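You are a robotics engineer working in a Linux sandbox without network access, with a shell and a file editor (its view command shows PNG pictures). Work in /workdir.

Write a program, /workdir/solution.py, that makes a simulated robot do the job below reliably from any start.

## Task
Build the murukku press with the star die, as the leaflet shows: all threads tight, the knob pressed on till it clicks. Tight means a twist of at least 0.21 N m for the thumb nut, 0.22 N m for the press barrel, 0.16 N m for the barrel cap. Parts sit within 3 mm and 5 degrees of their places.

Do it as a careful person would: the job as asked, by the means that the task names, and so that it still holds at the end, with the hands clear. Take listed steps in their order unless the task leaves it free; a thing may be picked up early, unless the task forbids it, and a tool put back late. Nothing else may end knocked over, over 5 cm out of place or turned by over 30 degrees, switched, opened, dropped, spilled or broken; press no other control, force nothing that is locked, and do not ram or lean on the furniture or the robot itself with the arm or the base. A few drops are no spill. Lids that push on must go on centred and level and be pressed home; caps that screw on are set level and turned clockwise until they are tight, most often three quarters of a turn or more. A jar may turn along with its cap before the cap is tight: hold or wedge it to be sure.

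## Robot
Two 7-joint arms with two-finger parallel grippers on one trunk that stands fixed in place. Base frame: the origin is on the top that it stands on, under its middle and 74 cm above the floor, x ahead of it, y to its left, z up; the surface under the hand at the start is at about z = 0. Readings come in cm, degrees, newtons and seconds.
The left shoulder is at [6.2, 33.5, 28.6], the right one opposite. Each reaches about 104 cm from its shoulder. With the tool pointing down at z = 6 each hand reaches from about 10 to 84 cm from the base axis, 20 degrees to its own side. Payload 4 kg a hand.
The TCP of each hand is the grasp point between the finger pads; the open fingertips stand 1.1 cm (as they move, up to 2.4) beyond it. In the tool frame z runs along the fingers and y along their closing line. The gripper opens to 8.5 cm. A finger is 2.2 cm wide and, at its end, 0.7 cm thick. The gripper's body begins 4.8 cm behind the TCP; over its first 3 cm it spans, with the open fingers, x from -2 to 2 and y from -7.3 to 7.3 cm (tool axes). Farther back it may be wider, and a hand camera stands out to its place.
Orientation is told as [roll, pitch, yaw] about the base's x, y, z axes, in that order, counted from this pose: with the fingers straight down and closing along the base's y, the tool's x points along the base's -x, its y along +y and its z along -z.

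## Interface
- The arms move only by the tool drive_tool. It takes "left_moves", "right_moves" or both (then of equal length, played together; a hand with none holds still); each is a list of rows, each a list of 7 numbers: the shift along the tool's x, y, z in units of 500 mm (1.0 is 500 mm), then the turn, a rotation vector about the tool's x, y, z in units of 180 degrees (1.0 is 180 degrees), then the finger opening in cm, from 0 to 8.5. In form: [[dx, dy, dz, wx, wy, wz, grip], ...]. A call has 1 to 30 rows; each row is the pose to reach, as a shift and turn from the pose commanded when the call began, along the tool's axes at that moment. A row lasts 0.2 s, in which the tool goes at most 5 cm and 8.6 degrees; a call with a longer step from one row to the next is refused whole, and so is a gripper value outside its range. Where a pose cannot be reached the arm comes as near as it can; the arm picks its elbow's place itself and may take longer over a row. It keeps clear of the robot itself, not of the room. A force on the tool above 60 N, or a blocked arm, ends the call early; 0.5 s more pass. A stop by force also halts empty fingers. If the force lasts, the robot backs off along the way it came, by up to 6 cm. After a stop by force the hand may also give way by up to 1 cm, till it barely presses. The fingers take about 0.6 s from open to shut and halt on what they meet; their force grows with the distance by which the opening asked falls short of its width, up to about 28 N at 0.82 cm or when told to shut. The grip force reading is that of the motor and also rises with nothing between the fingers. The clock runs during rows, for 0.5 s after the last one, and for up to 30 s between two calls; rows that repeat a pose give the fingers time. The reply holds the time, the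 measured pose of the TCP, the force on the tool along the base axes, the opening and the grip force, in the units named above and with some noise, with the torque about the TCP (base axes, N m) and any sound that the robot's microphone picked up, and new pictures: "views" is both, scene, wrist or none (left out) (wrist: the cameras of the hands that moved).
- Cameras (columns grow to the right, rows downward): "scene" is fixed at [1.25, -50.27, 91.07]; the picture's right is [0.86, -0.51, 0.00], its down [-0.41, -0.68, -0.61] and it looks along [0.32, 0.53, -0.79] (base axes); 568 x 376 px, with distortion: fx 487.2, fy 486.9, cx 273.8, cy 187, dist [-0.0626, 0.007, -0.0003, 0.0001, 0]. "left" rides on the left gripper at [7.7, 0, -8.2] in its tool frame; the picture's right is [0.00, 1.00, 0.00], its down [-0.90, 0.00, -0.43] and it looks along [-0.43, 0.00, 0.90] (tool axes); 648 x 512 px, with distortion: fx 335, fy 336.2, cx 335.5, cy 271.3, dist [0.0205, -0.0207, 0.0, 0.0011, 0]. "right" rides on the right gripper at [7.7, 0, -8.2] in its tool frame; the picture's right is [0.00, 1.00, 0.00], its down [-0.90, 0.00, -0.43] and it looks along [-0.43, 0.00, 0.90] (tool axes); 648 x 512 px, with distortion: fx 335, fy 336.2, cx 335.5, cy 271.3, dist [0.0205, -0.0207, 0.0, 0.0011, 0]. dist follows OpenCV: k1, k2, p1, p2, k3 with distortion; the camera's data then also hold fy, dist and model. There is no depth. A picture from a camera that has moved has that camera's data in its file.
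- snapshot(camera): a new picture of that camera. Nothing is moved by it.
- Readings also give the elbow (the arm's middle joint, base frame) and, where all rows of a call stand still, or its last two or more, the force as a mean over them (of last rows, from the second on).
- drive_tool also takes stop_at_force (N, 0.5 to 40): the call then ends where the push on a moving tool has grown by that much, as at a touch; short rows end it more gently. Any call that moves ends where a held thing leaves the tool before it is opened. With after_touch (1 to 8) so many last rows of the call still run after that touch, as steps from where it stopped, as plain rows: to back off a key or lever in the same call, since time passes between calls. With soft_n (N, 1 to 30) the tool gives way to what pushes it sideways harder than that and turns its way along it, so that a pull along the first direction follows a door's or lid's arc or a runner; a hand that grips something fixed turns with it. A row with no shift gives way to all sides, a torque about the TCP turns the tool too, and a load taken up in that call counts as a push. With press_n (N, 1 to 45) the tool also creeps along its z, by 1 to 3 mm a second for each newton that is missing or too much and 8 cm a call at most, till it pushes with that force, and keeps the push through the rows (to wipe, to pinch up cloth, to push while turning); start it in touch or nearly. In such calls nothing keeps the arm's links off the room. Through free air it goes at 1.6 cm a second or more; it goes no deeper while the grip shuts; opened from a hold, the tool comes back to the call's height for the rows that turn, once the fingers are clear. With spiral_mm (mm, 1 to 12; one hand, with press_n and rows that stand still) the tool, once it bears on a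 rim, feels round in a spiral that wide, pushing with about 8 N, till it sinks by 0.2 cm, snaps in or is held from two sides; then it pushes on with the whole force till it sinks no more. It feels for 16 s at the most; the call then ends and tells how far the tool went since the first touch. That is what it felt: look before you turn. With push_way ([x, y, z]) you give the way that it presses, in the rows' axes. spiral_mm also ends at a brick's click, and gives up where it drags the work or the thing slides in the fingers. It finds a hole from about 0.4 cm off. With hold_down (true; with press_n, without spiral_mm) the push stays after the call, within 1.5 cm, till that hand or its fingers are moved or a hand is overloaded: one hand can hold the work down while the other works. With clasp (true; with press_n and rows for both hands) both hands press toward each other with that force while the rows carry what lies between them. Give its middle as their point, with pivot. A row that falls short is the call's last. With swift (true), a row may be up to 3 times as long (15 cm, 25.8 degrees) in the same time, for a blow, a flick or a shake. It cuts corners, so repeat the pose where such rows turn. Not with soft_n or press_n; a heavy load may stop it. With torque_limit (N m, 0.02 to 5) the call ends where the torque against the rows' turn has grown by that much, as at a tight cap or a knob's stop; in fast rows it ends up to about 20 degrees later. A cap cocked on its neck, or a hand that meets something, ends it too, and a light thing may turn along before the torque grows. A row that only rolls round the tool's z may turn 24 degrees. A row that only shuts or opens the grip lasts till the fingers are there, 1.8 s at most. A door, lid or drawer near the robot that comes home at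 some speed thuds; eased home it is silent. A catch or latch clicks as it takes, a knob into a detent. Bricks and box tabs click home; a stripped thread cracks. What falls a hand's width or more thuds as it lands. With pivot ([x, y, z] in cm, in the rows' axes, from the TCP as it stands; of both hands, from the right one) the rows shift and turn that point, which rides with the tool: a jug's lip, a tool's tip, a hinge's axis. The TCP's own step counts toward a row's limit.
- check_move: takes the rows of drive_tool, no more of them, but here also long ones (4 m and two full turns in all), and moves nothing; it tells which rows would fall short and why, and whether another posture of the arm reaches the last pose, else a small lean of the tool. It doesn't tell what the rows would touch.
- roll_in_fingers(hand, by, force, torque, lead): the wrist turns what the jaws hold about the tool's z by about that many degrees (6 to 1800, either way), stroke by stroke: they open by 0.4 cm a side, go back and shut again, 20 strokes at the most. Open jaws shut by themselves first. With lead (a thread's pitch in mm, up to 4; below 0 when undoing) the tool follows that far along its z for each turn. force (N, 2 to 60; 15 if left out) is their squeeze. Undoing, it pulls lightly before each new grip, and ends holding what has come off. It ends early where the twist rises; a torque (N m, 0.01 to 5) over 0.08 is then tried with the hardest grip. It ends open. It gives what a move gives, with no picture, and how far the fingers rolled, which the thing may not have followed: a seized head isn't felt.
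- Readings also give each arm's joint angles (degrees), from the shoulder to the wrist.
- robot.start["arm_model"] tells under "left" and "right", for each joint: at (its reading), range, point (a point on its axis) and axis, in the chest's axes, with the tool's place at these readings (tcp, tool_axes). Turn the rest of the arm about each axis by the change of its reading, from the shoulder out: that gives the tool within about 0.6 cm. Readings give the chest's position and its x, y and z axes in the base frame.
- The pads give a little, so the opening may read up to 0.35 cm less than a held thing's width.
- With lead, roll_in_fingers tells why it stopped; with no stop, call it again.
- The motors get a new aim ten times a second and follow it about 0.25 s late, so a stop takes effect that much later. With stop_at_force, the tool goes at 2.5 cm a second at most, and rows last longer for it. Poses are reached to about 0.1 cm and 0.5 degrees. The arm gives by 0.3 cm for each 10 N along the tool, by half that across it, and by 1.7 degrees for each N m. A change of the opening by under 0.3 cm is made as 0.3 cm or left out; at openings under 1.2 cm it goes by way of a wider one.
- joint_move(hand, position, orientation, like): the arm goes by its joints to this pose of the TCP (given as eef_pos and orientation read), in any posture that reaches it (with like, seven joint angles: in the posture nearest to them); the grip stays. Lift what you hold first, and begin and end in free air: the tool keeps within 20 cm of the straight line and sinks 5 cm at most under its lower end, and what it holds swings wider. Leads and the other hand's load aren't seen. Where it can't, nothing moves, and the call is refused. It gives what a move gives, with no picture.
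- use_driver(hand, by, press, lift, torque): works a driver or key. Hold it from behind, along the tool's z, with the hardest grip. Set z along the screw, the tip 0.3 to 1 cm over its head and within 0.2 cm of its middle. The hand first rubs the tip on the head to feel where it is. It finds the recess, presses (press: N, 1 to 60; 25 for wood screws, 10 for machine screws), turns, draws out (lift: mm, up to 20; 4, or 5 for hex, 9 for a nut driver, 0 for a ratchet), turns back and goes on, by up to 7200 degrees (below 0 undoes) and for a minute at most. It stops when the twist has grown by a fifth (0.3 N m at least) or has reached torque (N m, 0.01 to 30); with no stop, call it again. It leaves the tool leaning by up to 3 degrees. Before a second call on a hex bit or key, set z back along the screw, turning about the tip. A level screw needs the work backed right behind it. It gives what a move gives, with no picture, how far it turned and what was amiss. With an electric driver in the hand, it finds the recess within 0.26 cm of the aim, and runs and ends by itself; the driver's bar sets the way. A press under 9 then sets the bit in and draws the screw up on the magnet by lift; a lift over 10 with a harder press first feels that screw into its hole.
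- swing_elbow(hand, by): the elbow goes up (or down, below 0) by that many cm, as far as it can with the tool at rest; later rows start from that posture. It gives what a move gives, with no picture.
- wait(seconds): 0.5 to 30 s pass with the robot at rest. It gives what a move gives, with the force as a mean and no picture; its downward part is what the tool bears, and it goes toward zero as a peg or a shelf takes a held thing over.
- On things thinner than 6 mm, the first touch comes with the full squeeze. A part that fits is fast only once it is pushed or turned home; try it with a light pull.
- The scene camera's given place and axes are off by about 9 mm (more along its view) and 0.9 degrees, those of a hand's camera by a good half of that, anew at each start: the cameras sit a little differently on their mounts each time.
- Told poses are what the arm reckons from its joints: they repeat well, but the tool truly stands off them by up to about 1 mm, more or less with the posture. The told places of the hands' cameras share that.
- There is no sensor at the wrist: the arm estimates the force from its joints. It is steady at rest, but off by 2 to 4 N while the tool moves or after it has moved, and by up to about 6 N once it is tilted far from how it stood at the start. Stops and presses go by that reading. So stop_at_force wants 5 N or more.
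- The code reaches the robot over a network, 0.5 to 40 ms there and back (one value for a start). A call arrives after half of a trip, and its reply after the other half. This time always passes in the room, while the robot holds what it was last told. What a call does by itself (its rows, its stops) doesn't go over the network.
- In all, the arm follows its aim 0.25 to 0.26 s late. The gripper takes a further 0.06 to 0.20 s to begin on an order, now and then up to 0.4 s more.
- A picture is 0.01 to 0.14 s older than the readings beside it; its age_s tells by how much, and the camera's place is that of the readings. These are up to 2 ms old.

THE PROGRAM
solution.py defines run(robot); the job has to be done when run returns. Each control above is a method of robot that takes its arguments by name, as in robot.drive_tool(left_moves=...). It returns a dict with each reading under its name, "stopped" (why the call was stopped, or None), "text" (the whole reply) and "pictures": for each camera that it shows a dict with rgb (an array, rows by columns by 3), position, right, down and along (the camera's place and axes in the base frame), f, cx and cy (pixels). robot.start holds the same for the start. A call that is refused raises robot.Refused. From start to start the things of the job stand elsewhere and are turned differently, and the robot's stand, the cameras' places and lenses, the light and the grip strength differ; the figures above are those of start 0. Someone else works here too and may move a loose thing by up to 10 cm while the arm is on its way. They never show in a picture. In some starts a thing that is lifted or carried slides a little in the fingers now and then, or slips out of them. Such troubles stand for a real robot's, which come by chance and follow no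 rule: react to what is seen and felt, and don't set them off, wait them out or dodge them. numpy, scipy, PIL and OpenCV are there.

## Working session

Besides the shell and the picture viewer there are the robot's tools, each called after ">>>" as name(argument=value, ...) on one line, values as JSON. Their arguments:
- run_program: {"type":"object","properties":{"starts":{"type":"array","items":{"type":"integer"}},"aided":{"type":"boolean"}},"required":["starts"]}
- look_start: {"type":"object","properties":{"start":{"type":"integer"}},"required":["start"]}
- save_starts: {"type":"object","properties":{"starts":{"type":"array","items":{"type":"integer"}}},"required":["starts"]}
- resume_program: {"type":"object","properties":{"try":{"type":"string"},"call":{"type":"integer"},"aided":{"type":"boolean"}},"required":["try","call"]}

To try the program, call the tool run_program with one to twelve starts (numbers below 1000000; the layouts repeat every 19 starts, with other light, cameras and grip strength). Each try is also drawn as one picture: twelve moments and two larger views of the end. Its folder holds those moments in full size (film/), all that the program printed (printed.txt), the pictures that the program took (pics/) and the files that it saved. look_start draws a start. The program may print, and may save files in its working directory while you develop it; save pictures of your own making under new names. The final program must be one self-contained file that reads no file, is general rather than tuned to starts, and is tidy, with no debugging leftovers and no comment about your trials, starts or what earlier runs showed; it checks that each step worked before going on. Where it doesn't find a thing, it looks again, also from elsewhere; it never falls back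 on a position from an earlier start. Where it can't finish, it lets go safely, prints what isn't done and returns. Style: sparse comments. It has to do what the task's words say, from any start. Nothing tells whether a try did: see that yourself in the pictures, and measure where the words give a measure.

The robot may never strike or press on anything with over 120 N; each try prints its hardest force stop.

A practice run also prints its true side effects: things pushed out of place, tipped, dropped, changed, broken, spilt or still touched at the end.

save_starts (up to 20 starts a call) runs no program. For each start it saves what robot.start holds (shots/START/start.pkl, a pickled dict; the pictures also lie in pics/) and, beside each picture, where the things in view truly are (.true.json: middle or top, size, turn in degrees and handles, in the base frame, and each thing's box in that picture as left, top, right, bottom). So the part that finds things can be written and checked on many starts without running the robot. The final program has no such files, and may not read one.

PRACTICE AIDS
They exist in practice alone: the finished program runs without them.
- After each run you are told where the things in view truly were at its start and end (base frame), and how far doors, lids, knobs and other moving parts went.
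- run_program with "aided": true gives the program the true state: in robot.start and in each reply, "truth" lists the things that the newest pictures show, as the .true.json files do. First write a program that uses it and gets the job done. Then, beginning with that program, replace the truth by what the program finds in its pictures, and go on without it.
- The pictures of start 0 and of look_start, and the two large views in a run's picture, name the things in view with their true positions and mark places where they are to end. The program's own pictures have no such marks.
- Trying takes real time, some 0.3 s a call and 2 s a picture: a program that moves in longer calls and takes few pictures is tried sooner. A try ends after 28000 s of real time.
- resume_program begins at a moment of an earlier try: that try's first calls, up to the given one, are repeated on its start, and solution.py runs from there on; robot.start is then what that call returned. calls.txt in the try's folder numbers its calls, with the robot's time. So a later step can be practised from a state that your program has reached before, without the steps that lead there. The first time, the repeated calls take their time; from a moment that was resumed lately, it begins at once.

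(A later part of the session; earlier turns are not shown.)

```bash
cd /workdir; cat src/c_vision.py
```

```text
# ---------------------------------------------------------------- seeing

CAMERA_MOUNT = np.array([7.7, 0, -8.2])
ON_TABLE = (2, 2, 0.01, 0.01, 0.01, 10)


def ramp(values, low, high):
    return np.clip((values - low) / (high - low), 0, 1)


def colour_maps(rgb):
    """How much each pixel looks like each material, judged against the blue of the table."""
    red, green, blue = cv2.split(np.log(cv2.GaussianBlur(rgb.astype(np.float32), (0, 0), 0.7) + 10))
    warmth, lime = red - blue, green - (red + blue) / 2
    bluish = (blue > 4.2) & (warmth > -0.7) & (warmth < -0.1) & (np.abs(lime - 0.05) < 0.1)
    if bluish.sum() > 2000:
        counts, bins = np.histogram(warmth[bluish], 15, (-0.7, -0.1))
        table = bluish & (np.abs(warmth - bins[counts.argmax()] - 0.02) < 0.06)
        warmth, lime = warmth - np.median(warmth[table]), lime - np.median(lime[table])
    else:
        warmth, lime = warmth + 0.3, lime - 0.05
    lit = ramp(np.maximum(red, blue), 3.3, 3.7)
    warm, deep, yellow = ramp(warmth, 0.12, 0.3) * lit, ramp(warmth, 0.5, 0.7), ramp(lime, 0.02, 0.07)
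    return {'warm': warm, 'brass': warm * yellow, 'pale': warm * (1 - yellow) * (1 - deep),
            'wood': warm * (1 - yellow) * np.maximum(deep, ramp(lime, -0.06, -0.1)),
            'table': ramp(np.abs(warmth) + 2 * np.abs(lime), 0.3, 0.17) * lit}


def finger_outlines(gap):
    """Point sets in the tool frame whose hulls cover the hand where its camera sees it."""
    tip, pad = fingertips(gap), gap / 2
    finger = [(1.15, pad, tip), (1.15, pad + 0.8, tip), (1.15, pad + 1.5, tip - 0.9),
              (1.15, pad + 2, tip - 3.8), (1.15, pad, tip - 3.8)]
    links = [(1.5, pad - 0.3, tip - 3.6), (1.5, pad + 2.3, tip - 3.4), (2, pad + 3.3, tip - 4.8),
             (2, 7.3, -6.5), (2, 1, -6.5)]
    return [np.vstack([np.multiply(points, [side, hand, 1]) for side in (-1, 1)])
            for points in (finger, links) for hand in (-1, 1)] + [
        np.array([(x, y, -4.7) for x in (-2.1, 2.1, 5) for y in (-3, 3)]) - np.outer([0, 0, 0, 0, 1, 1], 3 * Z)]


class View:
    """A picture of a hand's camera, with the place it was taken from."""

    def __init__(self, picture, arm, balls):
        self.picture, self.arm, self.balls = picture, arm, balls
        self.tool, self.gap = arm.pose, arm.gap
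        self.axes = np.column_stack([picture['right'], picture['down'], picture['along']])
        self.tones = cv2.GaussianBlur(np.log(picture['rgb'].astype(np.float32) + 40), (0, 0), 0.8)
        self.colours = colour_maps(picture['rgb'])
        self.mask(MAST)

    @property
    def camera(self):
        return Pose(self.tool(CAMERA_MOUNT), self.axes) @ Pose(self.arm.eye[:3], turn(self.arm.eye[3:]))

    def project(self, points):
        seen, lens = self.camera.local(points), self.picture
        x, y = (seen[..., k] / np.maximum(seen[..., 2], 0.2) for k in (0, 1))
        k1, k2, p1, p2, k3 = lens['dist']
        r = np.minimum(x * x + y * y, 2)
        radial = 1 + r * (k1 + r * (k2 + r * k3))
        u = (x * radial + 2 * p1 * x * y + p2 * (r + 2 * x * x)) * lens['f'] + lens['cx']
        v = (y * radial + 2 * p2 * x * y + p1 * (r + 2 * y * y)) * lens['fy'] + lens['cy']
        return np.stack([u, v], -1).clip(-5000, 5000).astype(np.float32)

    def mask(self, things):
        """Notes for each pixel how far it sees before the robot or one of these things is in the way."""
        corners = unit(np.array([d for d in itertools.product((-1, 0, 1), repeat=3) if any(d)]))
        clouds = ([self.tool(points) for points in finger_outlines(self.gap)]
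                  + [ball[:3] + corners * ball[3] * 1.1 for ball in self.balls]
                  + [thing.pose(thing.shape.cloud) for thing in things])
        self.sight, camera = np.full(self.tones.shape[:2], 500, np.float32), self.camera
        for nearest, cloud in sorted(((np.linalg.norm(cloud - camera.p, axis=1).min(), cloud) for cloud in clouds),
                                     key=lambda entry: -entry[0]):
            cloud = cloud[unit(camera.local(cloud))[:, 2] > 0.3]
            if len(cloud) > 2:
                cv2.fillConvexPoly(self.sight, cv2.convexHull(self.project(cloud).astype(np.int32)), nearest - 2)
        self.sight = cv2.erode(self.sight, np.ones((7, 7)), borderValue=0)

    def sample(self, image, pixels):
        flat = pixels.ndim == 2
        values = cv2.remap(image, pixels[None] if flat else pixels, None, cv2.INTER_LINEAR)
        return values[0] if flat else values

    def visible(self, points, things):
        shown = self.sample(self.sight, self.project(points)) > np.linalg.norm(points - self.camera.p, axis=1)
        rays = points[shown, None] + unit(self.camera.p - points[shown])[:, None] * np.geomspace(0.03, 14, 60)[:, None]
        shown[shown] = ~np.any([thing.shape.holds(thing.pose.local(rays)).any(1) for thing in things], 0)
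        return shown

    def edges(self, thing, others, reach):
        """The thing's visible edge points, their normals in the picture, and the nearest steps of colour."""
        points, tangents, outward = thing.shape.edges(thing.pose.local(self.camera.p))
        shown = self.visible(thing.pose(points + outward * 0.04), [thing, *others])
        if shown.sum() < 8:
            return None
        points, tangents = thing.pose(points[shown]), tangents[shown] @ thing.pose.R.T
        pixels = self.project(points)
        normals = unit(self.project(points + tangents * 0.05) - pixels)[:, ::-1] * [1, -1]
        offsets = np.arange(-reach - 1, reach + 1.01, 0.25)
        lines = (pixels[:, None] + normals[:, None] * offsets[:, None]).astype(np.float32)
        profile = cv2.remap(self.tones, lines, None, cv2.INTER_CUBIC, borderMode=cv2.BORDER_REPLICATE)
        steps, offsets = np.linalg.norm(profile[:, 8:] - profile[:, :-8], axis=2), offsets[4:-4]
        crest = np.pad((steps[:, 1:-1] >= steps[:, 2:]) & (steps[:, 1:-1] >= steps[:, :-2]), ((0, 0), (1, 1)))
        best = np.argmax(steps * crest * np.exp(-(offsets / reach) ** 2 / 2), 1)
        return points, normals, offsets[best], ramp(steps[np.arange(len(best)), best] * (best > 0), 0.04, 0.19)


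def fit(views, thing, span=0.7, slack=ON_TABLE, others=(), axes=np.eye(3), arms=()):
    """Draws the thing's edges onto those that the pictures show within span of them, and returns its pose.

    slack is how far it may shift and turn along the axes; the cameras of the given arms are set right as well.
    """
    first, pivot = thing.pose, thing.middle
    stiffness = np.concatenate([slack] + [[0.6] * 3 + [0.7] * 3] * len(arms)) ** -2.0
    state = np.concatenate([np.zeros(6)] + [arm.eye for arm in arms])
    for width in span * 0.7 ** np.arange(2 + np.log(span / 0.2) / 0.35):
        rows, misses, weights, reaches = [], [], [], []
        for view in views:
            reach = max(2, round(view.picture['f'] * width / np.linalg.norm(pivot - view.camera.p)))
            found = view.edges(thing, others, reach)
            if found:
                points, normals, offsets, strength = found
                camera = view.camera
                seen = camera.local(points)
                pull = np.c_[normals, -(normals * seen[:, :2]).sum(1) / seen[:, 2]] * view.picture['f'] / seen[:, 2:]
                push = pull @ camera.R.T
                lever = np.radians(np.cross(points - pivot - axes @ state[:3], push))
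                eye = -np.hstack([pull, np.radians(np.cross(seen, pull))])
                rows.append(np.hstack([push @ axes, lever @ axes] + [eye * (arm is view.arm) for arm in arms]))
                misses.append(offsets)
                weights.append(strength)
                reaches.append(np.full(len(offsets), reach))
        if not rows:
            break
        rows, misses, weights, reaches = map(np.concatenate, (rows, misses, weights, reaches))
        step = np.zeros(len(state))
        for _ in range(8):
            weighted = rows.T * weights / (1 + ((misses - rows @ step) * 3 / reaches) ** 2)
            step = np.linalg.solve(weighted @ rows + np.diag(stiffness), weighted @ misses - stiffness * state)
        state = state + step
        R = turn(axes @ state[3:6])
        thing = thing.at(Pose(pivot + axes @ state[:3] - R @ pivot, R) @ first)
        for arm, eye in zip(arms, state[6:].reshape(-1, 6)):
            arm.eye = eye
    return thing.pose


def likeness(views, thing, others=()):
    """From 0 to 1: how well edges and colour bear out that the thing is there."""
    edges, coloured, area = [], 0, 1
    skin, normals = thing.pose(thing.shape.cloud + thing.shape.normals * 0.05), thing.shape.normals @ thing.pose.R.T
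    for view in views:
        found = view.edges(thing, others, 3)
        if found:
            edges += list(found[3] * ramp(np.abs(found[2]), 2, 0.8))
            facing = (unit(view.camera.p - skin) * normals).sum(1) ** 2 * view.visible(skin, [thing, *others])
            coloured += facing @ view.sample(view.colours[thing.colour], view.project(skin))
            area += facing.sum()
    return sum(edges) / (len(edges) + 4) * ramp(coloured / area, 0, 0.5)


class Chart:
    """A grid over the table, on which pictures are laid as seen from above."""

    def __init__(self, middle=(35, 0), half=(50, 70), cell=0.25):
        self.corner, self.cell = np.subtract(middle[:2], half), cell
        xs, ys = (np.arange(0, 2 * size, cell) for size in half)
        self.points = np.dstack([*np.meshgrid(xs + self.corner[0], ys + self.corner[1]), np.zeros((len(ys), len(xs)))])

    def read(self, image, points):
        cells = np.round((points[..., :2] - self.corner) / self.cell).astype(int)
        return image[cells[..., 1].clip(0, len(image) - 1), cells[..., 0].clip(0, image.shape[1] - 1)]

    def gaps(self, marked):
        """For each cell, how far it is to the nearest marked one."""
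        return cv2.distanceTransform((~marked).astype(np.uint8), cv2.DIST_L2, 5).clip(0, 1000) * self.cell

    def layers(self, views, colour, level):
        """What each view shows of that colour at that height, and how well it sees each cell."""
        points, values, weights = self.points + Z * level, [], []
        for view in views:
            pixels = view.project(points)
            values.append(view.sample(view.colours[colour], pixels))
            ways = view.camera.p - points
            distances = np.linalg.norm(ways, axis=-1)
            weights.append((view.sample(view.sight, pixels) > distances) * (ways[..., 2] / distances) ** 4)
        return np.array(values), np.array(weights)

    def peaks(self, images, kernels, turns, count):
        """The places where the kernels, turned alike, suit their images best, as poses."""
        middle, top, which = ((len(kernels[0]) - 1) / 2,) * 2, -1.0, 0
        for degrees in turns:
            matrix = cv2.getRotationMatrix2D(middle, -degrees, 1)
            response = sum(cv2.filter2D(np.float32(image), -1, cv2.warpAffine(np.float32(kernel), matrix, kernel.shape),
                                        borderType=cv2.BORDER_CONSTANT) for image, kernel in zip(images, kernels))
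            which, top = np.where(response > top, degrees, which), np.maximum(response, top)
        for _ in range(count):
            cell = np.unravel_index(top.argmax(), top.shape)
            if top[cell] < 0.15:
                break
            yield Pose(self.points[cell], spin(Z, which[cell]))
            top[apart(self.points, self.points[cell]) < 2.5] = -1

    def search(self, views, thing, rest, count=3, others=()):
        """Places where the thing may be in that rest pose, as (likeness, pose). It is matched slice by slice."""
        points, normals = thing.shape.skin(self.cell * 0.6)
        cloud, normals = rest(points), normals @ rest.R.T
        low, high = cloud[:, 2].min(), cloud[:, 2].max()
        levels = np.linspace(low, high, 2 * int((high - low) / 1.7) + 3)[1::2]
        half = int((apart(cloud, 0 * X).max() + 1.5) / self.cell)
        disc = cv2.getStructuringElement(cv2.MORPH_ELLIPSE, (3, 3))
        images, insides, arounds = [], [], []
        for level in levels:
            values, weights = self.layers(views, thing.colour, level)
            images.append((values * weights).sum(0) / (weights.sum(0) + 1e-3))
            near = cloud[np.abs(cloud[:, 2] - level) <= (high - low) / len(levels) / 2 + 0.01]
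            columns, rows = np.round(near[:, :2] / self.cell).astype(int).T + half
            inside = np.zeros((2 * half + 1,) * 2, np.float32)
            inside[rows, columns] = 1
            insides.append(inside)
            arounds.append(cv2.dilate(inside, disc, iterations=round(1 / self.cell)) - inside)
        kernels = np.array(insides) / np.sum(insides) - 0.85 * np.array(arounds) / np.sum(arounds)
        if thing.shape.round and abs(rest.axis[2]) > 0.99:
            turns = [0]
        else:
            turns = np.arange(0, 360, 4 if half * self.cell > 6.5 else 10)
        found = []
        for place in self.peaks(images, kernels, turns, count):
            pose = fit(views, thing.at(place @ rest), min(1.1, 0.3 * thing.shape.reach), others=others)
            found.append((likeness(views, thing.at(pose), others), pose))
        return found

    def leaflet(self, views):
        """Finds the leaflet by its foot, where the table shows in front of it and at both ends."""
        values, weights = self.layers(views, 'table', 0.2)
        covered = (1 - (values * (weights > 0)).max(0)) * self.layers(views, 'warm', 0.2)[0].max(0)
        x, y = np.meshgrid(*[np.arange(-int(25 / self.cell), int(25 / self.cell) + 1) * self.cell] * 2)
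        behind, within = (x > 0) & (x < 4), np.abs(y) < 21
        areas = behind & within, (x < 0) & (x > -1.5) & within, behind & ~within & (np.abs(y) < 24)
        kernel = sum(share * area / area.sum() for share, area in zip((1, -0.6, -0.4), areas))
        found = []
        for place in self.peaks([covered], [kernel], range(0, 360, 3), 8):
            sheet = Thing(LEAFLET, place @ Pose(Z * 0.2, spin(Y, -LEAFLET_SLOPE)), 'pale')
            pose = fit(views, sheet, 2)
            found.append((likeness(views, sheet.at(pose)), pose))
        return found
```

```bash
cd /workdir; cat src/d_arm.py src/e_room.py
```

```text
# ---------------------------------------------------------------- arms

STEADY_ELBOW = np.array([1, 1, 0, 1, 1, 1, 1])


def fingertips(gap):
    """How far the fingertips stand beyond the TCP."""
    return np.interp(gap, [0, 1, 3, 4.8, 5.7, 7, 8.5], [2.38, 2.42, 2.35, 2.1, 1.92, 1.58, 1.08])


def hand_balls(gap):
    """Balls (x, y, z, radius) in the tool frame that fill the hand."""
    tip, pad = fingertips(gap), gap / 2
    quarter = [(1, 0.1, 0.1, 0.1), (1, 0.65, 0.1, 0.1), (0.4, 0.38, 0.4, 0.38), (0.45, 0.72, 1.3, 0.72),
               (0.4, 0.8, 2.4, 0.8), (0.3, 0.95, 3.6, 0.95), (0.4, 1.7, 5.2, 1.5)]
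    half = [(side * x, pad + y, tip - z, r) for x, y, z, r in quarter for side in (-1, 1)]
    half += [(0, min(pad + 3, 5.2), -5.5, 2), (0, 5, -8, 2.3), (0, 1.8, -7.2, 2.3), (5.5, 2.5, -16, 3.1)]
    body = [(0, 0, -9.5, 3.9), (0, 0, -13, 4), (0, 0, -18, 4.2), (0, 0, -24, 4.4),
            (8.2, 0, -9.4, 2.3), (5, 0, -11, 2.2), (-4.2, 0, -9.5, 2.3)]
    return np.vstack([half, np.array(half) * [1, -1, 1, 1], body])


def gap_between(balls, others):
    """For each set of balls, the least gap to the others."""
    spans = np.linalg.norm(balls[..., None, :3] - others[:, :3], axis=-1)
    return (spans - balls[..., 3:] - others[:, 3]).min((-1, -2))


def carried(balls, p, R):
    """Balls of the tool frame, as they stand at many poses of the tool."""
    centres = balls[:, :3] @ R.transpose(0, 2, 1) + p[:, None]
    return np.concatenate([centres, np.broadcast_to(balls[:, 3:], centres.shape[:2] + (1,))], 2)


class Chain:
    """The kinematics of one arm, for many postures at a time."""
    WRIST = 31.0

    def __init__(self, model, chest):
        self.axes, self.points = unit(model['axis']), np.array(model['point']) + chest
        self.tool = Pose(np.array(model['tcp']) + chest, np.array(model['tool_axes']).T)
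        self.low, self.high = np.array(model['range'], float).T
        p, R, points, axes = self.forward(-np.array([model['at']], float))
        self.tool, self.points, self.axes = Pose(p[0], R[0]), points[0], axes[0]
        self.shoulder = np.append(self.points[0, :2], self.points[1, 2])

    def forward(self, q):
        R, shift, points, axes = np.tile(np.eye(3), (len(q), 1, 1)), 0, [], []
        for point, axis, degrees in zip(self.points, self.axes, q.T):
            points.append(R @ point + shift)
            axes.append(R @ axis)
            R = R @ spin(axis, degrees)
            shift = points[-1] - R @ point
        return R @ self.tool.p + shift, R @ self.tool.R, np.stack(points, 1), np.stack(axes, 1)

    def pose(self, q):
        p, R, _, _ = self.forward(q[None])
        return Pose(p[0], R[0])

    def converge(self, q, goal, steps, free=np.ones(7)):
        for _ in range(steps):
            p, R, points, axes = self.forward(q)
            miss = np.hstack([(goal.p - p) / 30, np.radians(turn_vector(goal.R @ R.transpose(0, 2, 1)))])
            error = np.linalg.norm(miss, axis=1)
            if error.max() < 1e-3:
                break
            J = np.concatenate([np.cross(axes, p[:, None] - points) / 30, axes], 2) * free[:, None]
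            step = (J @ np.linalg.solve(J.transpose(0, 2, 1) @ J + 1e-3 * np.eye(6), miss[..., None]))[..., 0]
            q = q + np.degrees(step / np.maximum(1, np.abs(step).max(1, keepdims=True) / 0.7))
        return q, error < 3e-3

    def slack(self, q):
        """How far the joints are from their limits."""
        return np.minimum(q - self.low, self.high - q).min(-1)

    def solve(self, goal):
        """Postures that reach the goal, those with the elbow straight up first."""
        wrist = goal.p - goal.axis * self.WRIST - self.shoulder
        if not 24.5 < np.linalg.norm(wrist) < 72.5:
            return []
        seeds = [[bearing(wrist) * self.axes[0, 2], 20, swivel, 100, 0, 60, roll]
                 for swivel in (0, -30, 30, -60, 60) for roll in (-90, 90)]
        q, reached = self.converge(np.array(seeds), goal, 14, STEADY_ELBOW)
        q = wrap(q)
        q = q[reached & (self.slack(q) > 4)]
        return [a for k, a in enumerate(q) if not k or np.abs(a - q[k - 1]).max() > 5]

    def shifted(self, q, shift):
        """A list with the posture in which the tool is shifted by that much, or an empty one."""
        q, reached = self.converge(q[None], self.pose(q) + shift, 12, STEADY_ELBOW)
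        return [q[0]] if reached[0] and self.slack(q[0]) > 3 else []

    def follow(self, q, shift, roll=0.0):
        """The postures on a straight way of the tool, or None where it leaves the reach."""
        start, way = self.pose(q), [q[None]]
        count = int(max(np.linalg.norm(shift) / 2.5, abs(roll) / 15)) + 1
        for share in np.arange(1, count + 1) / count:
            q, reached = self.converge(way[-1], start @ Pose(R=spin(Z, roll * share)) + shift * share, 5)
            if not reached[0] or self.slack(q[0]) < 3:
                return None
            way.append(q)
        return np.vstack(way)

    def links(self, q):
        """Balls that fill the upper arm and the forearm."""
        points = self.forward(q)[2]
        balls = [np.c_[points[:, a] + (points[:, b] - points[:, a]) * share, np.full(len(q), radius)]
                 for a, b, radius in ((1, 3, 5.6), (3, 5, 5.0)) for share in np.linspace(0.2, 1, 5)]
        return np.stack(balls, 1)


class Arm:
    """One arm: its controls, its readings and what it holds."""

    def __init__(self, robot, side, readings):
        self.robot, self.side, self.readings = robot, side, readings
        self.outward = 1 if side == 'left' else -1
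        self.chain = Chain(robot.start['arm_model'][side], np.array(robot.start['chest position']))
        self.column = Thing(COLUMN, Pose(self.chain.shoulder * [1, 1, 0]))
        self.aim, self.grip = self.pose, 8.5
        self.eye = np.zeros(6)
        self.load = self.hold = self.pinch = self.stance = self.parking = None
        self.parked = self.clicked = False

    def read(self, name):
        return np.array(self.readings[f'{self.side}_{name}'], float)

    @property
    def pose(self):
        return Pose(self.read('eef_pos'),
                    Rotation.from_euler('xyz', self.read('orientation'), degrees=True).as_matrix() @ DOWN)

    @property
    def joints(self):
        return self.read('joint angles')

    @property
    def gap(self):
        return float(self.read('finger_gap'))

    def balls(self, q, gap=None):
        p, R, _, _ = self.chain.forward(q)
        return np.hstack([carried(hand_balls(self.gap if gap is None else gap), p, R), self.chain.links(q)])

    def call(self, control, **arguments):
        try:
            reply = getattr(self.robot, control)(**arguments)
        except self.robot.Refused as refusal:
            raise Refusal(refusal) from refusal
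        self.readings.update(reply)
        self.clicked |= any(sound in str(reply.get('heard')) for sound in ('click', 'snap'))
        return reply

    def drive(self, goal=None, grip=None, step=4.0, dwell=0, **options):
        """Moves the tool in a straight line; returns the reply."""
        goal = goal or self.aim
        self.grip = self.grip if grip is None else float(np.clip(grip, 0, 8.5))
        move = self.aim.inverse() @ goal
        twist = turn_vector(move.R)
        count = int(min(max(np.linalg.norm(move.p) / step, np.linalg.norm(twist) / 7) + 1, 30 - dwell))
        shares = np.minimum(np.arange(1, count + dwell + 1) / count, 1)
        rows = [[*(move.p * share / 50).tolist(), *(twist * share / 180).tolist(), self.grip] for share in shares]
        reply = self.call('drive_tool', **{f'{self.side}_moves': rows}, **options)
        now = self.pose
        if 'spiral_mm' in options or np.linalg.norm(now.p - goal.p) > 0.5 and 'stop_at_force' not in options:
            self.aim = now
        elif 'press_n' in options:
            self.aim = goal + goal.axis * (goal.axis @ (now.p - goal.p))
        elif reply['stopped']:
            way = unit(goal.p - self.aim.p)
            self.aim = goal + way * (way @ (now.p - goal.p))
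        else:
            self.aim = goal
        return reply

    def swing(self, q, goal=None):
        """Goes by the joints to the posture q, in which the tool stands at the goal."""
        goal = goal or self.chain.pose(q)
        angles = Rotation.from_matrix(goal.R @ DOWN).as_euler('xyz', degrees=True)
        reply = self.call('joint_move', hand=self.side, position=goal.p.tolist(),
                          orientation=angles.tolist(), like=q.tolist())
        self.aim, self.parked = self.pose if reply['stopped'] else goal, False
        if reply['stopped']:
            raise Trouble(reply['stopped'])

    def glide(self, q, goal=None, splits=4):
        """The same in pieces so short that the tool keeps to the straight way of the joints."""
        middle = (self.joints + q) / 2
        first, between, last = self.chain.forward(np.array([self.joints, middle, q]))[0]
        if not splits:
            return self.swing(q, goal)
        if np.linalg.norm(between - (first + last) / 2) < 4:
            with contextlib.suppress(Refusal):
                return self.swing(q, goal)
        self.glide(middle, None, splits - 1)
        self.glide(q, goal, splits - 1)


# ---------------------------------------------------------------- ways through the room

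def upright(p, camera):
    """The tool pointing down at p, with its camera toward that bearing."""
    return Pose(p, spin(Z, camera + 180) @ DOWN)


class Clutter(Thing):
    """Large patches that are neither bare table nor a known thing."""
    HEIGHT = 8.5

    def __init__(self, chart, patches):
        super().__init__(None, Pose())
        self.chart, self.gaps = chart, chart.gaps(patches)

    def distance(self, points, radii=0.0):
        return np.hypot(self.chart.read(self.gaps, points), np.maximum(points[..., 2] - self.HEIGHT, 0)) - radii


class Room:
    """What the arms have to keep clear of."""

    def __init__(self, arms):
        self.arms, self.things, self.floor = arms, list(MAST), 0.0
        self.chance = np.random.default_rng(0)

    def other(self, arm):
        return self.arms[arm is self.arms[0]]

    def clearance(self, balls, skip=()):
        """For each set of balls, the least gap to the things that stand in the room."""
        gaps = [thing.distance(balls[..., :3], balls[..., 3]).min(-1)
                for thing in self.things if thing.pose and thing not in skip]
        return np.min(gaps, 0)

    def arm_clearance(self, arm, q, gap=None, skip=(), beside=None):
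        """The same for an arm in many postures, also to the other arm as it stands or in the posture beside."""
        other = self.other(arm)
        balls = arm.balls(q, gap)
        links = balls[..., 3] > 4.1
        balls[..., 3] += links
        stout = balls[:, balls[0, :, 3] > 1.4]
        theirs = other.balls((other.joints if beside is None else beside)[None])[0]
        hand = balls[:, :-10]
        return np.min([self.clearance(balls, skip), gap_between(stout, theirs[theirs[:, 3] > 0.9]) - 1.5,
                       other.column.distance(balls[..., :3], balls[..., 3]).min(-1) - 0.7,
                       arm.column.distance(hand[..., :3], hand[..., 3]).min(-1) - 0.7,
                       (stout[..., 2] - stout[..., 3]).min(-1)], 0)

    def hand_clearance(self, tool, gaps, skip):
        balls = np.vstack([carried(hand_balls(gap), tool.p[None], tool.R[None]) for gap in gaps])
        return self.clearance(balls, skip).min() if (balls[..., 2] - balls[..., 3]).min() > 0.08 else -1

    def approach(self, arm, contact, shifts, gaps, skip=(), start=None, rolling=False, beside=None):
        """The best posture from which the tool can go straight to contact and leave it by each of the shifts.

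        Returns (cost in seconds, posture at the end of the first shift), or None.
        """
        if self.hand_clearance(contact, gaps, skip) < 0.2:
            return None
        options, beside = [], self.other(arm).parking if beside is None else beside
        for q in arm.chain.solve(contact):
            ways = [arm.chain.follow(q, shift) for shift in shifts]
            if rolling:
                ways += [arm.chain.follow(q, 0 * Z, roll) for roll in (-90, 180)]
            if any(way is None for way in ways[:len(shifts)]):
                continue
            postures = np.vstack([way for way in ways if way is not None])
            room = self.arm_clearance(arm, postures, gaps[0], skip, beside).min()
            if room > 0.2:
                doubt = (12 * max(0, 1.5 - room) + max(0, 20 - arm.chain.slack(postures).min()) / 3
                         + 8 * sum(way is None for way in ways))
                time = np.abs(ways[0][-1] - (arm.joints if start is None else start)).max() / 20
                options.append((doubt + time + abs(q[2]) / 5, ways[0][-1]))
                if doubt < 4:
                    break
        return best(options)

    def leeway(self, arm, a, b):
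        """The least gap that arm and load keep on the way of the joints from a to b."""
        count = int((np.abs(b - a) / [2, 2, 3, 3, 5, 4, 8]).max()) + 2
        q = np.linspace(a, b, count)
        p, R, _, _ = arm.chain.forward(q)
        gaps = np.minimum(self.arm_clearance(arm, q), p[:, 2] - 2.4 - self.floor)
        if arm.load:
            cloud = arm.hold(arm.load.shape.cloud)
            balls = carried(np.c_[cloud, np.full(len(cloud), 0.3)], p, R)
            for rest in (self.clearance(balls), balls[..., 2].min(-1),
                         *(each.column.distance(balls[..., :3], 0.3).min(-1) for each in self.arms)):
                gaps = np.minimum(gaps, rest)
        return gaps.min()

    def low_ways(self, arm, goal):
        """Ways on which the load stays low, so that it cannot fall far, and is high only next to the higher end."""
        chain = arm.chain

        def underside(q):
            return (chain.pose(q) @ arm.hold)(arm.load.shape.cloud)[:, 2].min()

        low, high = sorted((arm.joints, goal), key=underside)
        way, drop = (chain.pose(low).p - chain.pose(high).p) * [1, 1, 0], underside(high) - underside(low)
        for lift, distance, degrees in itertools.product((0, 3), (10, 14, 19), (0, -40, 40, -80, 80)):
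            aside = spin(Z, degrees) @ unit(way) * distance
            if drop > lift + 2.5 and apart(way, aside) < np.linalg.norm(way):
                vias = (chain.shifted(low, Z * lift) if lift else []) + chain.shifted(high, aside + Z * (lift - drop))
                for vias in (vias, vias + chain.shifted(high, aside)):
                    yield vias if high is goal else vias[::-1]

    def route(self, arm, goal):
        """Postures that lead to the goal posture, as low and direct as the room allows; None if none do."""
        start, chain, known = arm.joints, arm.chain, {}
        top = max(chain.pose(start).p[2], chain.pose(goal).p[2])

        def raised(q, height, aside=0 * X):
            rise = height - chain.pose(q).p[2]
            return chain.shifted(q, Z * rise + aside) if rise > 1 else []

        def candidates(tries):
            if arm.load:
                yield from self.low_ways(arm, goal)
            yield []
            for extra in (0, 5, 11, 19, 30):
                up, down = raised(start, top + extra), raised(goal, top + extra)
                yield from (up, down, up + down)
            for _ in range(tries):
                levels, aside = top + self.chance.choice([0, 5, 11, 19], 3), self.chance.normal(0, [4, 4, 0], (3, 3))
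                middle = (start + goal) / 2 + self.chance.normal(0, [20, 8, 20, 8, 15, 8, 30])
                between = raised(middle, levels[1] + 5, aside[1] * 2) if self.chance.random() < 0.5 else []
                yield raised(start, levels[0], aside[0]) + between + raised(goal, levels[2], aside[2])

        def leeway(a, b):
            key = a.tobytes(), b.tobytes()
            if key not in known:
                known[key] = self.leeway(arm, a, b)
            return known[key]

        ends = min(leeway(start, start), max(leeway(goal, goal), 0.3))
        for margin, tries in ((1.5, 20), (0.7, 60), (0.3, 100)):
            for vias in candidates(tries):
                if all(leeway(a, b) > min(margin, ends - 0.2) for a, b in zip([start] + vias, vias + [goal])):
                    return vias + [goal]
        return None
```

```bash
cd /workdir; sed -n 1,400p src/f_job.py
```

```text
# ---------------------------------------------------------------- the job

STANDOFF, HOVER, LIKELY = 8.0, 2.5, 0.55
LOOSE, IN_HAND, ON_SEAT = (2, 2, 1, 15, 15, 10), (0.3, 0.03, 0.3, 0.5, 5, 2), (0.08, 0.08, 0.2, 1.5, 1.5, 0.5)


class Scout:
    """Gets the arms about and finds out where things are."""

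    def __init__(self, robot):
        self.robot, self.readings = robot, dict(robot.start)
        self.arms = [Arm(robot, side, self.readings) for side in HANDS]
        self.room = Room(self.arms)
        self.stand, self.rest = Thing(STAND, None, 'wood'), Thing(DIE_REST)
        self.leaflet = Thing(LEAFLET, None, 'pale')
        self.steps = leaflet_steps(self.stand)
        self.parts = [step.part for step in self.steps]
        self.yoke, self.die = self.parts[0], self.parts[3]
        self.press = [self.stand]
        self.room.things += [self.stand, self.rest, self.leaflet, *self.parts]
        self.chart, self.elbow_room, self.inland = Chart((38, 0), (58, 82), 0.5), None, None
        self.setbacks = 0

    def travel(self, arm, q, goal=None):
        other = self.room.other(arm)
        if other.parking is not None and not other.parked and not other.load and q is not arm.parking:
            self.park(other)
        route = self.room.route(arm, q)
        if route is None:
            raise NoWay('there is no free way')
        for stop in route:
            arm.glide(stop, goal if stop is q else None)

    def visit(self, arm, goal):
        for q in arm.chain.solve(goal):
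            if self.room.arm_clearance(arm, q[None], beside=self.room.other(arm).parking)[0] > 2:
                with contextlib.suppress(Trouble):
                    self.travel(arm, q, goal)
                    return True
        return False

    def park(self, arm):
        self.travel(arm, arm.parking)
        arm.parked = True

    def choose_parking(self, arm):
        for degrees in (60, 40, 20, 0, -20):
            out = degrees * arm.outward
            for q in arm.chain.solve(upright(arm.column.pose(spin(Z, out) @ [31, 0, 48]), out))[:1]:
                if self.room.clearance(arm.balls(q[None], 8.5))[0] > 3.5:
                    return q
        return arm.joints

    def price(self, arm, option, *rest, extra=0.0):
        """Adds the cost of changing hands, and after setbacks some chance, so that other ways get tried."""
        return option and (option[0] + extra + 10 * arm.parked + self.room.chance.uniform(0, 4 * self.setbacks),
                           arm, option[1], *rest)

    def look(self, arm):
        arm.call('wait', seconds=0.5)
        return self.view(self.robot.snapshot(camera=arm.side)['pictures'][arm.side], arm)

    def view(self, picture, arm):
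        other = self.room.other(arm)
        columns = [[*each.column.pose.p[:2], z, 5] for each in self.arms for z in range(2, 33, 4)]
        view = View(picture, arm, np.vstack([other.balls(other.joints[None])[0],
                                             arm.chain.links(arm.joints[None])[0], columns]))
        self.screen([view])
        return view

    def screen(self, views):
        for view in views:
            view.mask(MAST + [self.leaflet] * bool(self.leaflet.pose))

    def sweep(self, x, height):
        """Pictures of the whole table from high up."""
        views, self.room.floor = [], 26
        for arm in sorted(self.arms, key=lambda arm: arm.outward * arm.pose.p[1]):
            if arm.aim.p[2] < 34 and arm.parking is None:
                arm.drive(arm.aim + Z * (34 - arm.aim.p[2]))
            for y, camera in ((26, -90), (24, 0), (16, 90)):
                if self.visit(arm, upright([x, y * arm.outward, height], camera * arm.outward)):
                    views.append(self.look(arm))
            if len(views) < 4 and arm.parking is None:
                self.visit(arm, upright([38, 30 * arm.outward, 48], 0))
        return views

    def survey(self):
        views = []
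        for x, height in ((38, 45), (46, 40), (30, 42)):
            views += self.sweep(x, height)
            if self.find_stand(views) and self.find_leaflet(views):
                break
        else:
            raise Trouble('the stand or the leaflet is not to be seen')
        self.room.floor = 13
        for arm in self.arms:
            arm.parking = self.choose_parking(arm)
        for arm in sorted(self.arms, key=lambda arm: arm is not views[-1].arm):
            out = bearing(self.stand.pose.p - arm.chain.shoulder)
            for camera in sorted((-90, 0, 90), key=lambda degrees: -degrees * arm.joints[6]):
                if self.visit(arm, upright(self.stand.pose.p + Z * 21, out - camera)):
                    views.append(self.look(arm))
        self.take_stock(views)
        self.room.floor = 0

    def take_stock(self, views):
        self.stand.pose = fit(views, self.stand, 1.5, arms=self.arms)
        self.screen(views)
        self.find_parts(views)
        self.map_table(views)

    def find_stand(self, views):
        found = best((-score, pose) for score, pose in self.chart.search(views, self.stand, Pose()))
        if found:
            self.stand.pose = found[1]
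            self.stand.pose = fit(views, self.stand, 3.3, arms=self.arms)
            self.screen(views)
        return found and likeness(views, self.stand) > 0.65

    def find_leaflet(self, views):
        """Also sets a wall where the table ends behind the leaflet."""
        found = best((-score, pose) for score, pose in self.chart.leaflet(views)
                     if score > 0.45 and angle((pose.p - self.stand.pose.p)[:2], pose.R[:2, 0]) < 60)
        if not found:
            return False
        foot = Pose(found[1].p * [1, 1, 0], spin(Z, bearing(found[1].R[:, 0])))
        self.leaflet.pose = fit(views, self.leaflet.at(found[1]))
        self.screen(views)
        table = foot.local(self.chart.points[self.bare_table(views)])[:, 0]
        back = foot @ Pose(X * LEAFLET_DEPTH, spin(Y, -100))
        wall = foot @ Pose(X * max(LEAFLET_DEPTH, np.percentile(table, 99.8)))
        self.room.things += [Thing(LEAFLET, back + back.R[:, 0] * -3.4), Thing(WALL, wall)]
        return True

    def bare_table(self, views):
        values, weights = self.chart.layers(views, 'table', 0.2)
        return ((values > 0.5) & (weights > 0)).any(0)

    def map_table(self, views):
        known = np.min([thing.distance(self.chart.points + Z * 0.5)
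                        for thing in (self.stand, self.rest, *self.parts) if thing.pose], 0) < 2
        usable = self.bare_table(views) | known
        unknown = ~usable & (self.chart.layers(views, 'table', 0.2)[1] > 0).any(0)
        self.room.things.append(Clutter(self.chart, self.chart.gaps(self.chart.gaps(~unknown) > 5) <= 5))
        self.elbow_room = self.chart.gaps(self.chart.gaps(usable) > 1)
        outline = cv2.convexHull(np.argwhere(self.elbow_room > 3)[:, ::-1].astype(np.int32))
        self.inland = self.chart.gaps(cv2.fillConvexPoly(np.ones(usable.shape, np.uint8), outline, 0) > 0)

    def others(self, part):
        return [thing for thing in (self.stand, self.rest, *self.parts) if thing.pose and thing is not part]

    def vacant(self, part, pose):
        """Whether the part could be there without sinking into the table or into another thing."""
        core = pose(part.shape.cloud - part.shape.normals * 0.14)
        return core[:, 2].min() > -0.15 and all(other.shape.holds(other.pose.local(core)).mean() < 0.1
                                                for other in self.others(part))

    def find_parts(self, views):
        chart, found = Chart(self.stand.pose.p, (48, 48)), []
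        for part in {part.shape: part for part in self.parts}.values():
            found += [(*option, part.shape) for option in chart.search(views, part, part.rests[0], 4, self.press)]
        for score, pose, shape in sorted(found, key=lambda option: -option[0]):
            part = next((part for part in self.parts if part.shape is shape and not part.pose), None)
            if part and score > LIKELY and self.vacant(part, pose):
                part.pose = pose
        self.find_rest(views, chart)

    def find_rest(self, views, chart):
        found = best((-score, pose) for score, pose in chart.search(views, self.rest, Pose(), 3, self.press)
                     if score > 0.5 and self.stand.distance(pose.p[None])[0] > 2)
        if found:
            flipped = self.die.pose and found[1].local(self.die.pose.p)[0] > 0
            self.rest.pose = found[1] @ Pose(R=spin(Z, 180 * bool(flipped)))

    def likeliest(self, part, found):
        """Of these (likeness, pose), the best pose that the part can have."""
        found = best((-score, pose) for score, pose in found if score > LIKELY and self.vacant(part, pose))
        return found and found[1]

    def still_there(self, view, part, within):
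        """Sets the part's pose right by the picture and tells whether it is about where it was."""
        before, others = part.pose, self.others(part)
        pose = fit([view], part, 0.45, others=others)
        score = likeness([view], part.at(pose), others)
        level = before + part.middle * [-1, -1, 0]
        rivals = Chart(part.middle, (14, 14), 0.2).search([view], part, level, 3, others)
        if not part.two_way:
            upended = Chart(part.middle, (9, 9), 0.2).search([view], part, part.flipped(level), 1, others)
            rivals += [rival for rival in upended if rival[0] > score + 0.12]
        pose = self.likeliest(part, [rival for rival in rivals if rival[0] > score + 0.05]) or score > 0.4 and pose
        part.lose(part.middle)
        if not pose:
            return False
        part.pose = part.nearest(pose, before)
        return apart(part.pose.p, before.p) < within and np.linalg.norm(turn_vector(part.pose.R @ before.R.T)) < 8

    def peer(self, target, distance, views):
        """Takes a picture of that place from another side than those of the views."""
        for leans in ([0 * X], spin(Z, np.arange(0, 360, 60))[:, :, 0] * 22):
            options = []
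            for lean, camera, arm in itertools.product(leans, range(0, 360, 45), self.arms):
                tool = Pose(target, turn(lean)) @ upright(Z * distance, camera)
                if all(apart(tool(CAMERA_MOUNT), view.camera.p) > 10 for view in views):
                    options.append(self.price(arm, self.room.approach(arm, tool, [Z * 2], [8.5])))
            if best(options):
                _, arm, q = best(options)
                self.travel(arm, q)
                return [self.look(arm)]
        return []

    def seek(self, views, step, near, span):
        """Searches the pictures for the part as it may have fallen: on the table, on the press or on its seat."""
        part, others = step.part, self.others(step.part)
        chart, over_press = Chart(near, (span, span)), Chart(self.stand.pose.p, (13, 13))
        resting = [option for rest in part.rests for option in chart.search(views, part, rest, 3, others)]
        perched = [option for rest in part.rests for level in (1.4, POST_TOP + 1.5)
                   for option in over_press.search(views, part, rest + Z * level, 2, others)]
        guesses = [pose for score, pose in resting + perched if score > 0.2]
        seats = [step.seat(height) for height in {step.home, step.stop, step.entry}]
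        for poses, span, slack, doubt in ((guesses + seats, 0.7, LOOSE, 0.04), (seats, 0.3, ON_SEAT, 0)):
            poses = [fit(views, part.at(pose), span, slack, others) for pose in poses]
            resting += [(likeness(views, part.at(pose), others) - doubt, pose) for pose in poses]
        part.pose = self.likeliest(part, resting)
        return bool(part.pose)

    def hunt(self, step):
        """Looks for a part that is not where it was, first near by and then over the whole table."""
        near = self.stand.pose.p if step.part.near is None else step.part.near
        self.room.floor, views = 13, []
        try:
            for _ in range(3):
                views += self.peer(near * [1, 1, 0], 27 + 2 * self.setbacks, views)
            if not (views and self.seek(views, step, near, 25)):
                views += self.sweep(38, 45)
                if not self.seek(views, step, self.stand.pose.p, 55):
                    raise Trouble('it is not to be seen')
        finally:
            self.room.floor = 0


class Planner(Scout):
    """Chooses hands, grasps and places. Options are tuples that begin with a cost in seconds."""
    able = ()

    def grasps(self, part, pose, lean):
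        """Grasps from above that leave room for the hand, each with the fingers' gaps before and after."""
        tilt = 90 * round(pose.tilt / 90)
        for slant, azimuth in itertools.product({tilt - lean, tilt + lean}, part.azimuths):
            tool = pose @ part.grasp(azimuth, slant)
            if abs(tool.R[2, 1]) < 0.55 and tool.axis[2] < -0.6:
                for share, spare in itertools.product((1, 0.6, 0.2), (2, 1)):
                    grasp, gaps = part.grasp(azimuth, slant, share), (min(8.5, part.width + spare), part.width)
                    if self.room.hand_clearance(pose @ grasp, gaps, [part]) > 0.3 * spare:
                        yield grasp, gaps
                        break

    def picks(self, part, pose, arms, lean):
        """Ways to take the part, as (cost, arm, posture, pose of the part, grasp, gaps)."""
        poses = [pose] + [part.flipped(pose)] * part.two_way
        for pose in (pose for pose in poses if pose.tilt < 135 or not part.two_way):
            for (grasp, gaps), arm in itertools.product(self.grasps(part, pose, lean), arms):
                tool = pose @ grasp
                option = self.room.approach(arm, tool, [-tool.axis * STANDOFF, Z * 4], gaps, [part])
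                if option:
                    yield self.price(arm, option, pose, grasp, gaps, extra=30 * abs(tool.R[2, 1]))

    def at_seat(self, arm, step, grasp):
        """The best posture over the seat, with the part held that way."""
        turns = range(0, 360, 30) if step.part.shape.round else (0, 180)
        rise = Z * (step.entry + HOVER - step.stop)
        return best(self.room.approach(arm, step.seat(step.stop) @ Pose(R=spin(Z, degrees)) @ grasp,
                                       [rise, rise + Z * 3], [step.part.width + 2], [step.part, *self.press],
                                       rolling=step.lead > 0) for degrees in turns)

    def free_spots(self, part, arms):
        """Clear places on the table within easy reach of one of the arms, the best first."""
        points = self.chart.points[::6, ::6].reshape(-1, 3)
        radius = apart(part.shape.cloud, 0 * X).max()
        balls = np.stack([np.c_[points + Z * z, np.full(len(points), radius + 4)] for z in (1, 8)], 1)
        room = np.minimum(self.room.clearance(balls, [part]) + 4, self.chart.read(self.elbow_room, points) - radius)
        handy = np.any([np.abs(apart(points, arm.chain.shoulder) - 47) < 15 for arm in arms], 0) & (room > 2)
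        for thing in (MAST[0], *(arm.column for arm in self.arms)):
            handy &= apart(points, thing.pose.p) > 20
        cost = (apart(points, part.middle if part.pose else part.near) + 0.5 * apart(points, self.stand.pose.p)
                + 6 * np.maximum(0, 6 - room))
        spots = []
        for point in points[handy][np.argsort(cost[handy])]:
            if all(apart(point, spot) > 7 for spot in spots):
                spots.append(point)
        return spots

    def at_spot(self, arm, part, grasp, stance, takers, start=None):
        """Where to set the part down so that one of the takers can get at it, as (cost, posture, pose)."""
        spots = self.free_spots(part, takers)
        for group in (spots[:3], spots[3:9]):
            options = []
            for (rank, spot), degrees in itertools.product(enumerate(group), range(0, 360, 40)):
                pose = Pose(spot, spin(Z, degrees)) @ stance
                tool = pose @ grasp + Z * 0.3
                option = self.room.approach(arm, tool, [Z * 3, -tool.axis * STANDOFF],
                                            [part.width + 1.5, part.width], [part], start)
                if option:
                    options.append((option[0] + rank, option[1], pose))
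            for option in sorted(options, key=lambda option: option[0])[:30]:
                if any(self.picks(part, option[2], takers, 0)):
                    return option
        return None

    def meetings(self, giver, part, hold):
        """Ways for the other hand to take the part by its top, as (cost, giver's posture, taker's posture, grasp)."""
        taker, gaps = self.room.other(giver), (part.width + 1.2, part.width)
        hand = np.vstack([hand_balls(gap) for gap in gaps])

        def closeness(grasp):
            tool = hold @ grasp
            return -gap_between(carried(hand, tool.p[None], tool.R[None]), hand)[0]

        grasps = [grasp for grasp in sorted(map(part.grasp, part.azimuths), key=closeness)[:2] if closeness(grasp) < 0]
        lean = angle(hold.axis, -Z) / 2
        places = np.array(list(itertools.product(range(18, 55, 9), range(-30, 31, 10), (8, 12, 17, 24, 33))))
        costs = (apart(places, giver.pose.p) / 10 + 2 * places[:, 2]
                 + np.maximum(0, 20 - apart(places, self.stand.pose.p))
                 + np.maximum(0, 28 - self.chart.read(self.inland, places)))
        options = []
        for cost, place in sorted(zip(costs, places), key=lambda option: option[0]):
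            for heading, roll in itertools.product((-130, -90, -50), range(0, 360, 90)):
                R = spin(Z, heading * giver.outward) @ spin(Y, -lean) @ DOWN @ spin(Z, roll)
                tool = Pose(place - R @ hold(part.shape.middle), R)
                if (tool @ hold).axis[2] < -0.2:
                    continue
                given = self.room.approach(giver, tool, [0 * Z, -tool.axis * STANDOFF], gaps, [part])
                for grasp in grasps if given else ():
                    theirs = tool @ hold @ grasp
                    back = giver.chain.follow(given[1], -tool.axis * STANDOFF)[-1]
                    taken = self.room.approach(taker, theirs, [-theirs.axis * STANDOFF], gaps, [part], beside=back)
                    if taken:
                        options.append((cost + given[0] + taken[0], given[1], taken[1], grasp))
            if len(options) > 8:
                yield from sorted(options, key=lambda option: option[0])[:2]
                options = []
        yield from sorted(options, key=lambda option: option[0])

    def plan(self, step):
        """How to take the part, as (cost, arm, posture, pose of the part, grasp, gaps)."""
        part, found = step.part, None
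        seats = {arm: self.at_seat(arm, step, part.grasp()) for arm in self.arms}
        self.able = [arm for arm in self.arms if seats[arm]]
        for lean in (0, 20, 40):
            relays, options = 0, [found]
            for cost, arm, *way in sorted(self.picks(part, part.pose, self.arms, lean), key=lambda option: option[0]):
                q, pose, grasp, _ = way
                if pose.tilt > 45:
                    then = seats[self.room.other(arm)] or (40,)
                elif lean == 0 and seats[arm]:
                    then = seats[arm]
                else:
                    relays += 1
                    then = relays <= 3 and self.at_spot(arm, part, grasp, part.resting(pose.R), self.able, q)
                    cost += 30
                options.append(then and (cost + then[0] + lean / 4, arm, *way))
            found = best(options)
            if found and found[0] < 45:
                break
        if not found:
            raise Trouble('no hand can get at it')
        return found


class Job(Planner):
    """Handles the parts."""

    def fetch(self, step):
        """Returns the arm that now holds the part by its top."""
        part = step.part
        for _ in range(6):
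            if not part.pose:
                self.hunt(step)
            _, arm, q, part.pose, grasp, gaps = self.plan(step)
            self.travel(arm, q)
            if self.still_there(self.look(arm), part, 0.8) and self.pick(arm, part, grasp, gaps[0]):
                if angle(arm.hold.axis, -Z) > 45:
                    arm = self.hand_over(arm)
                if arm in self.able and angle(arm.hold.axis, -Z) < 12:
                    return arm
                self.put_down(arm, self.able)
        raise Trouble('it could not be taken')

    def pick(self, arm, part, grasp, opening):
        tool = part.pose @ grasp
        arm.drive(tool + tool.axis * (2 - STANDOFF), opening)
        if arm.drive(tool, step=0.5, stop_at_force=10)['stopped']:
            part.lose(part.middle)
        if not part.pose or not self.still_there(self.look(arm), part, 0.35):
            self.withdraw(arm, opening, STANDOFF)
            return False
        self.close_on(arm, part, part.pose)
        arm.stance = part.resting(part.pose.R)
```

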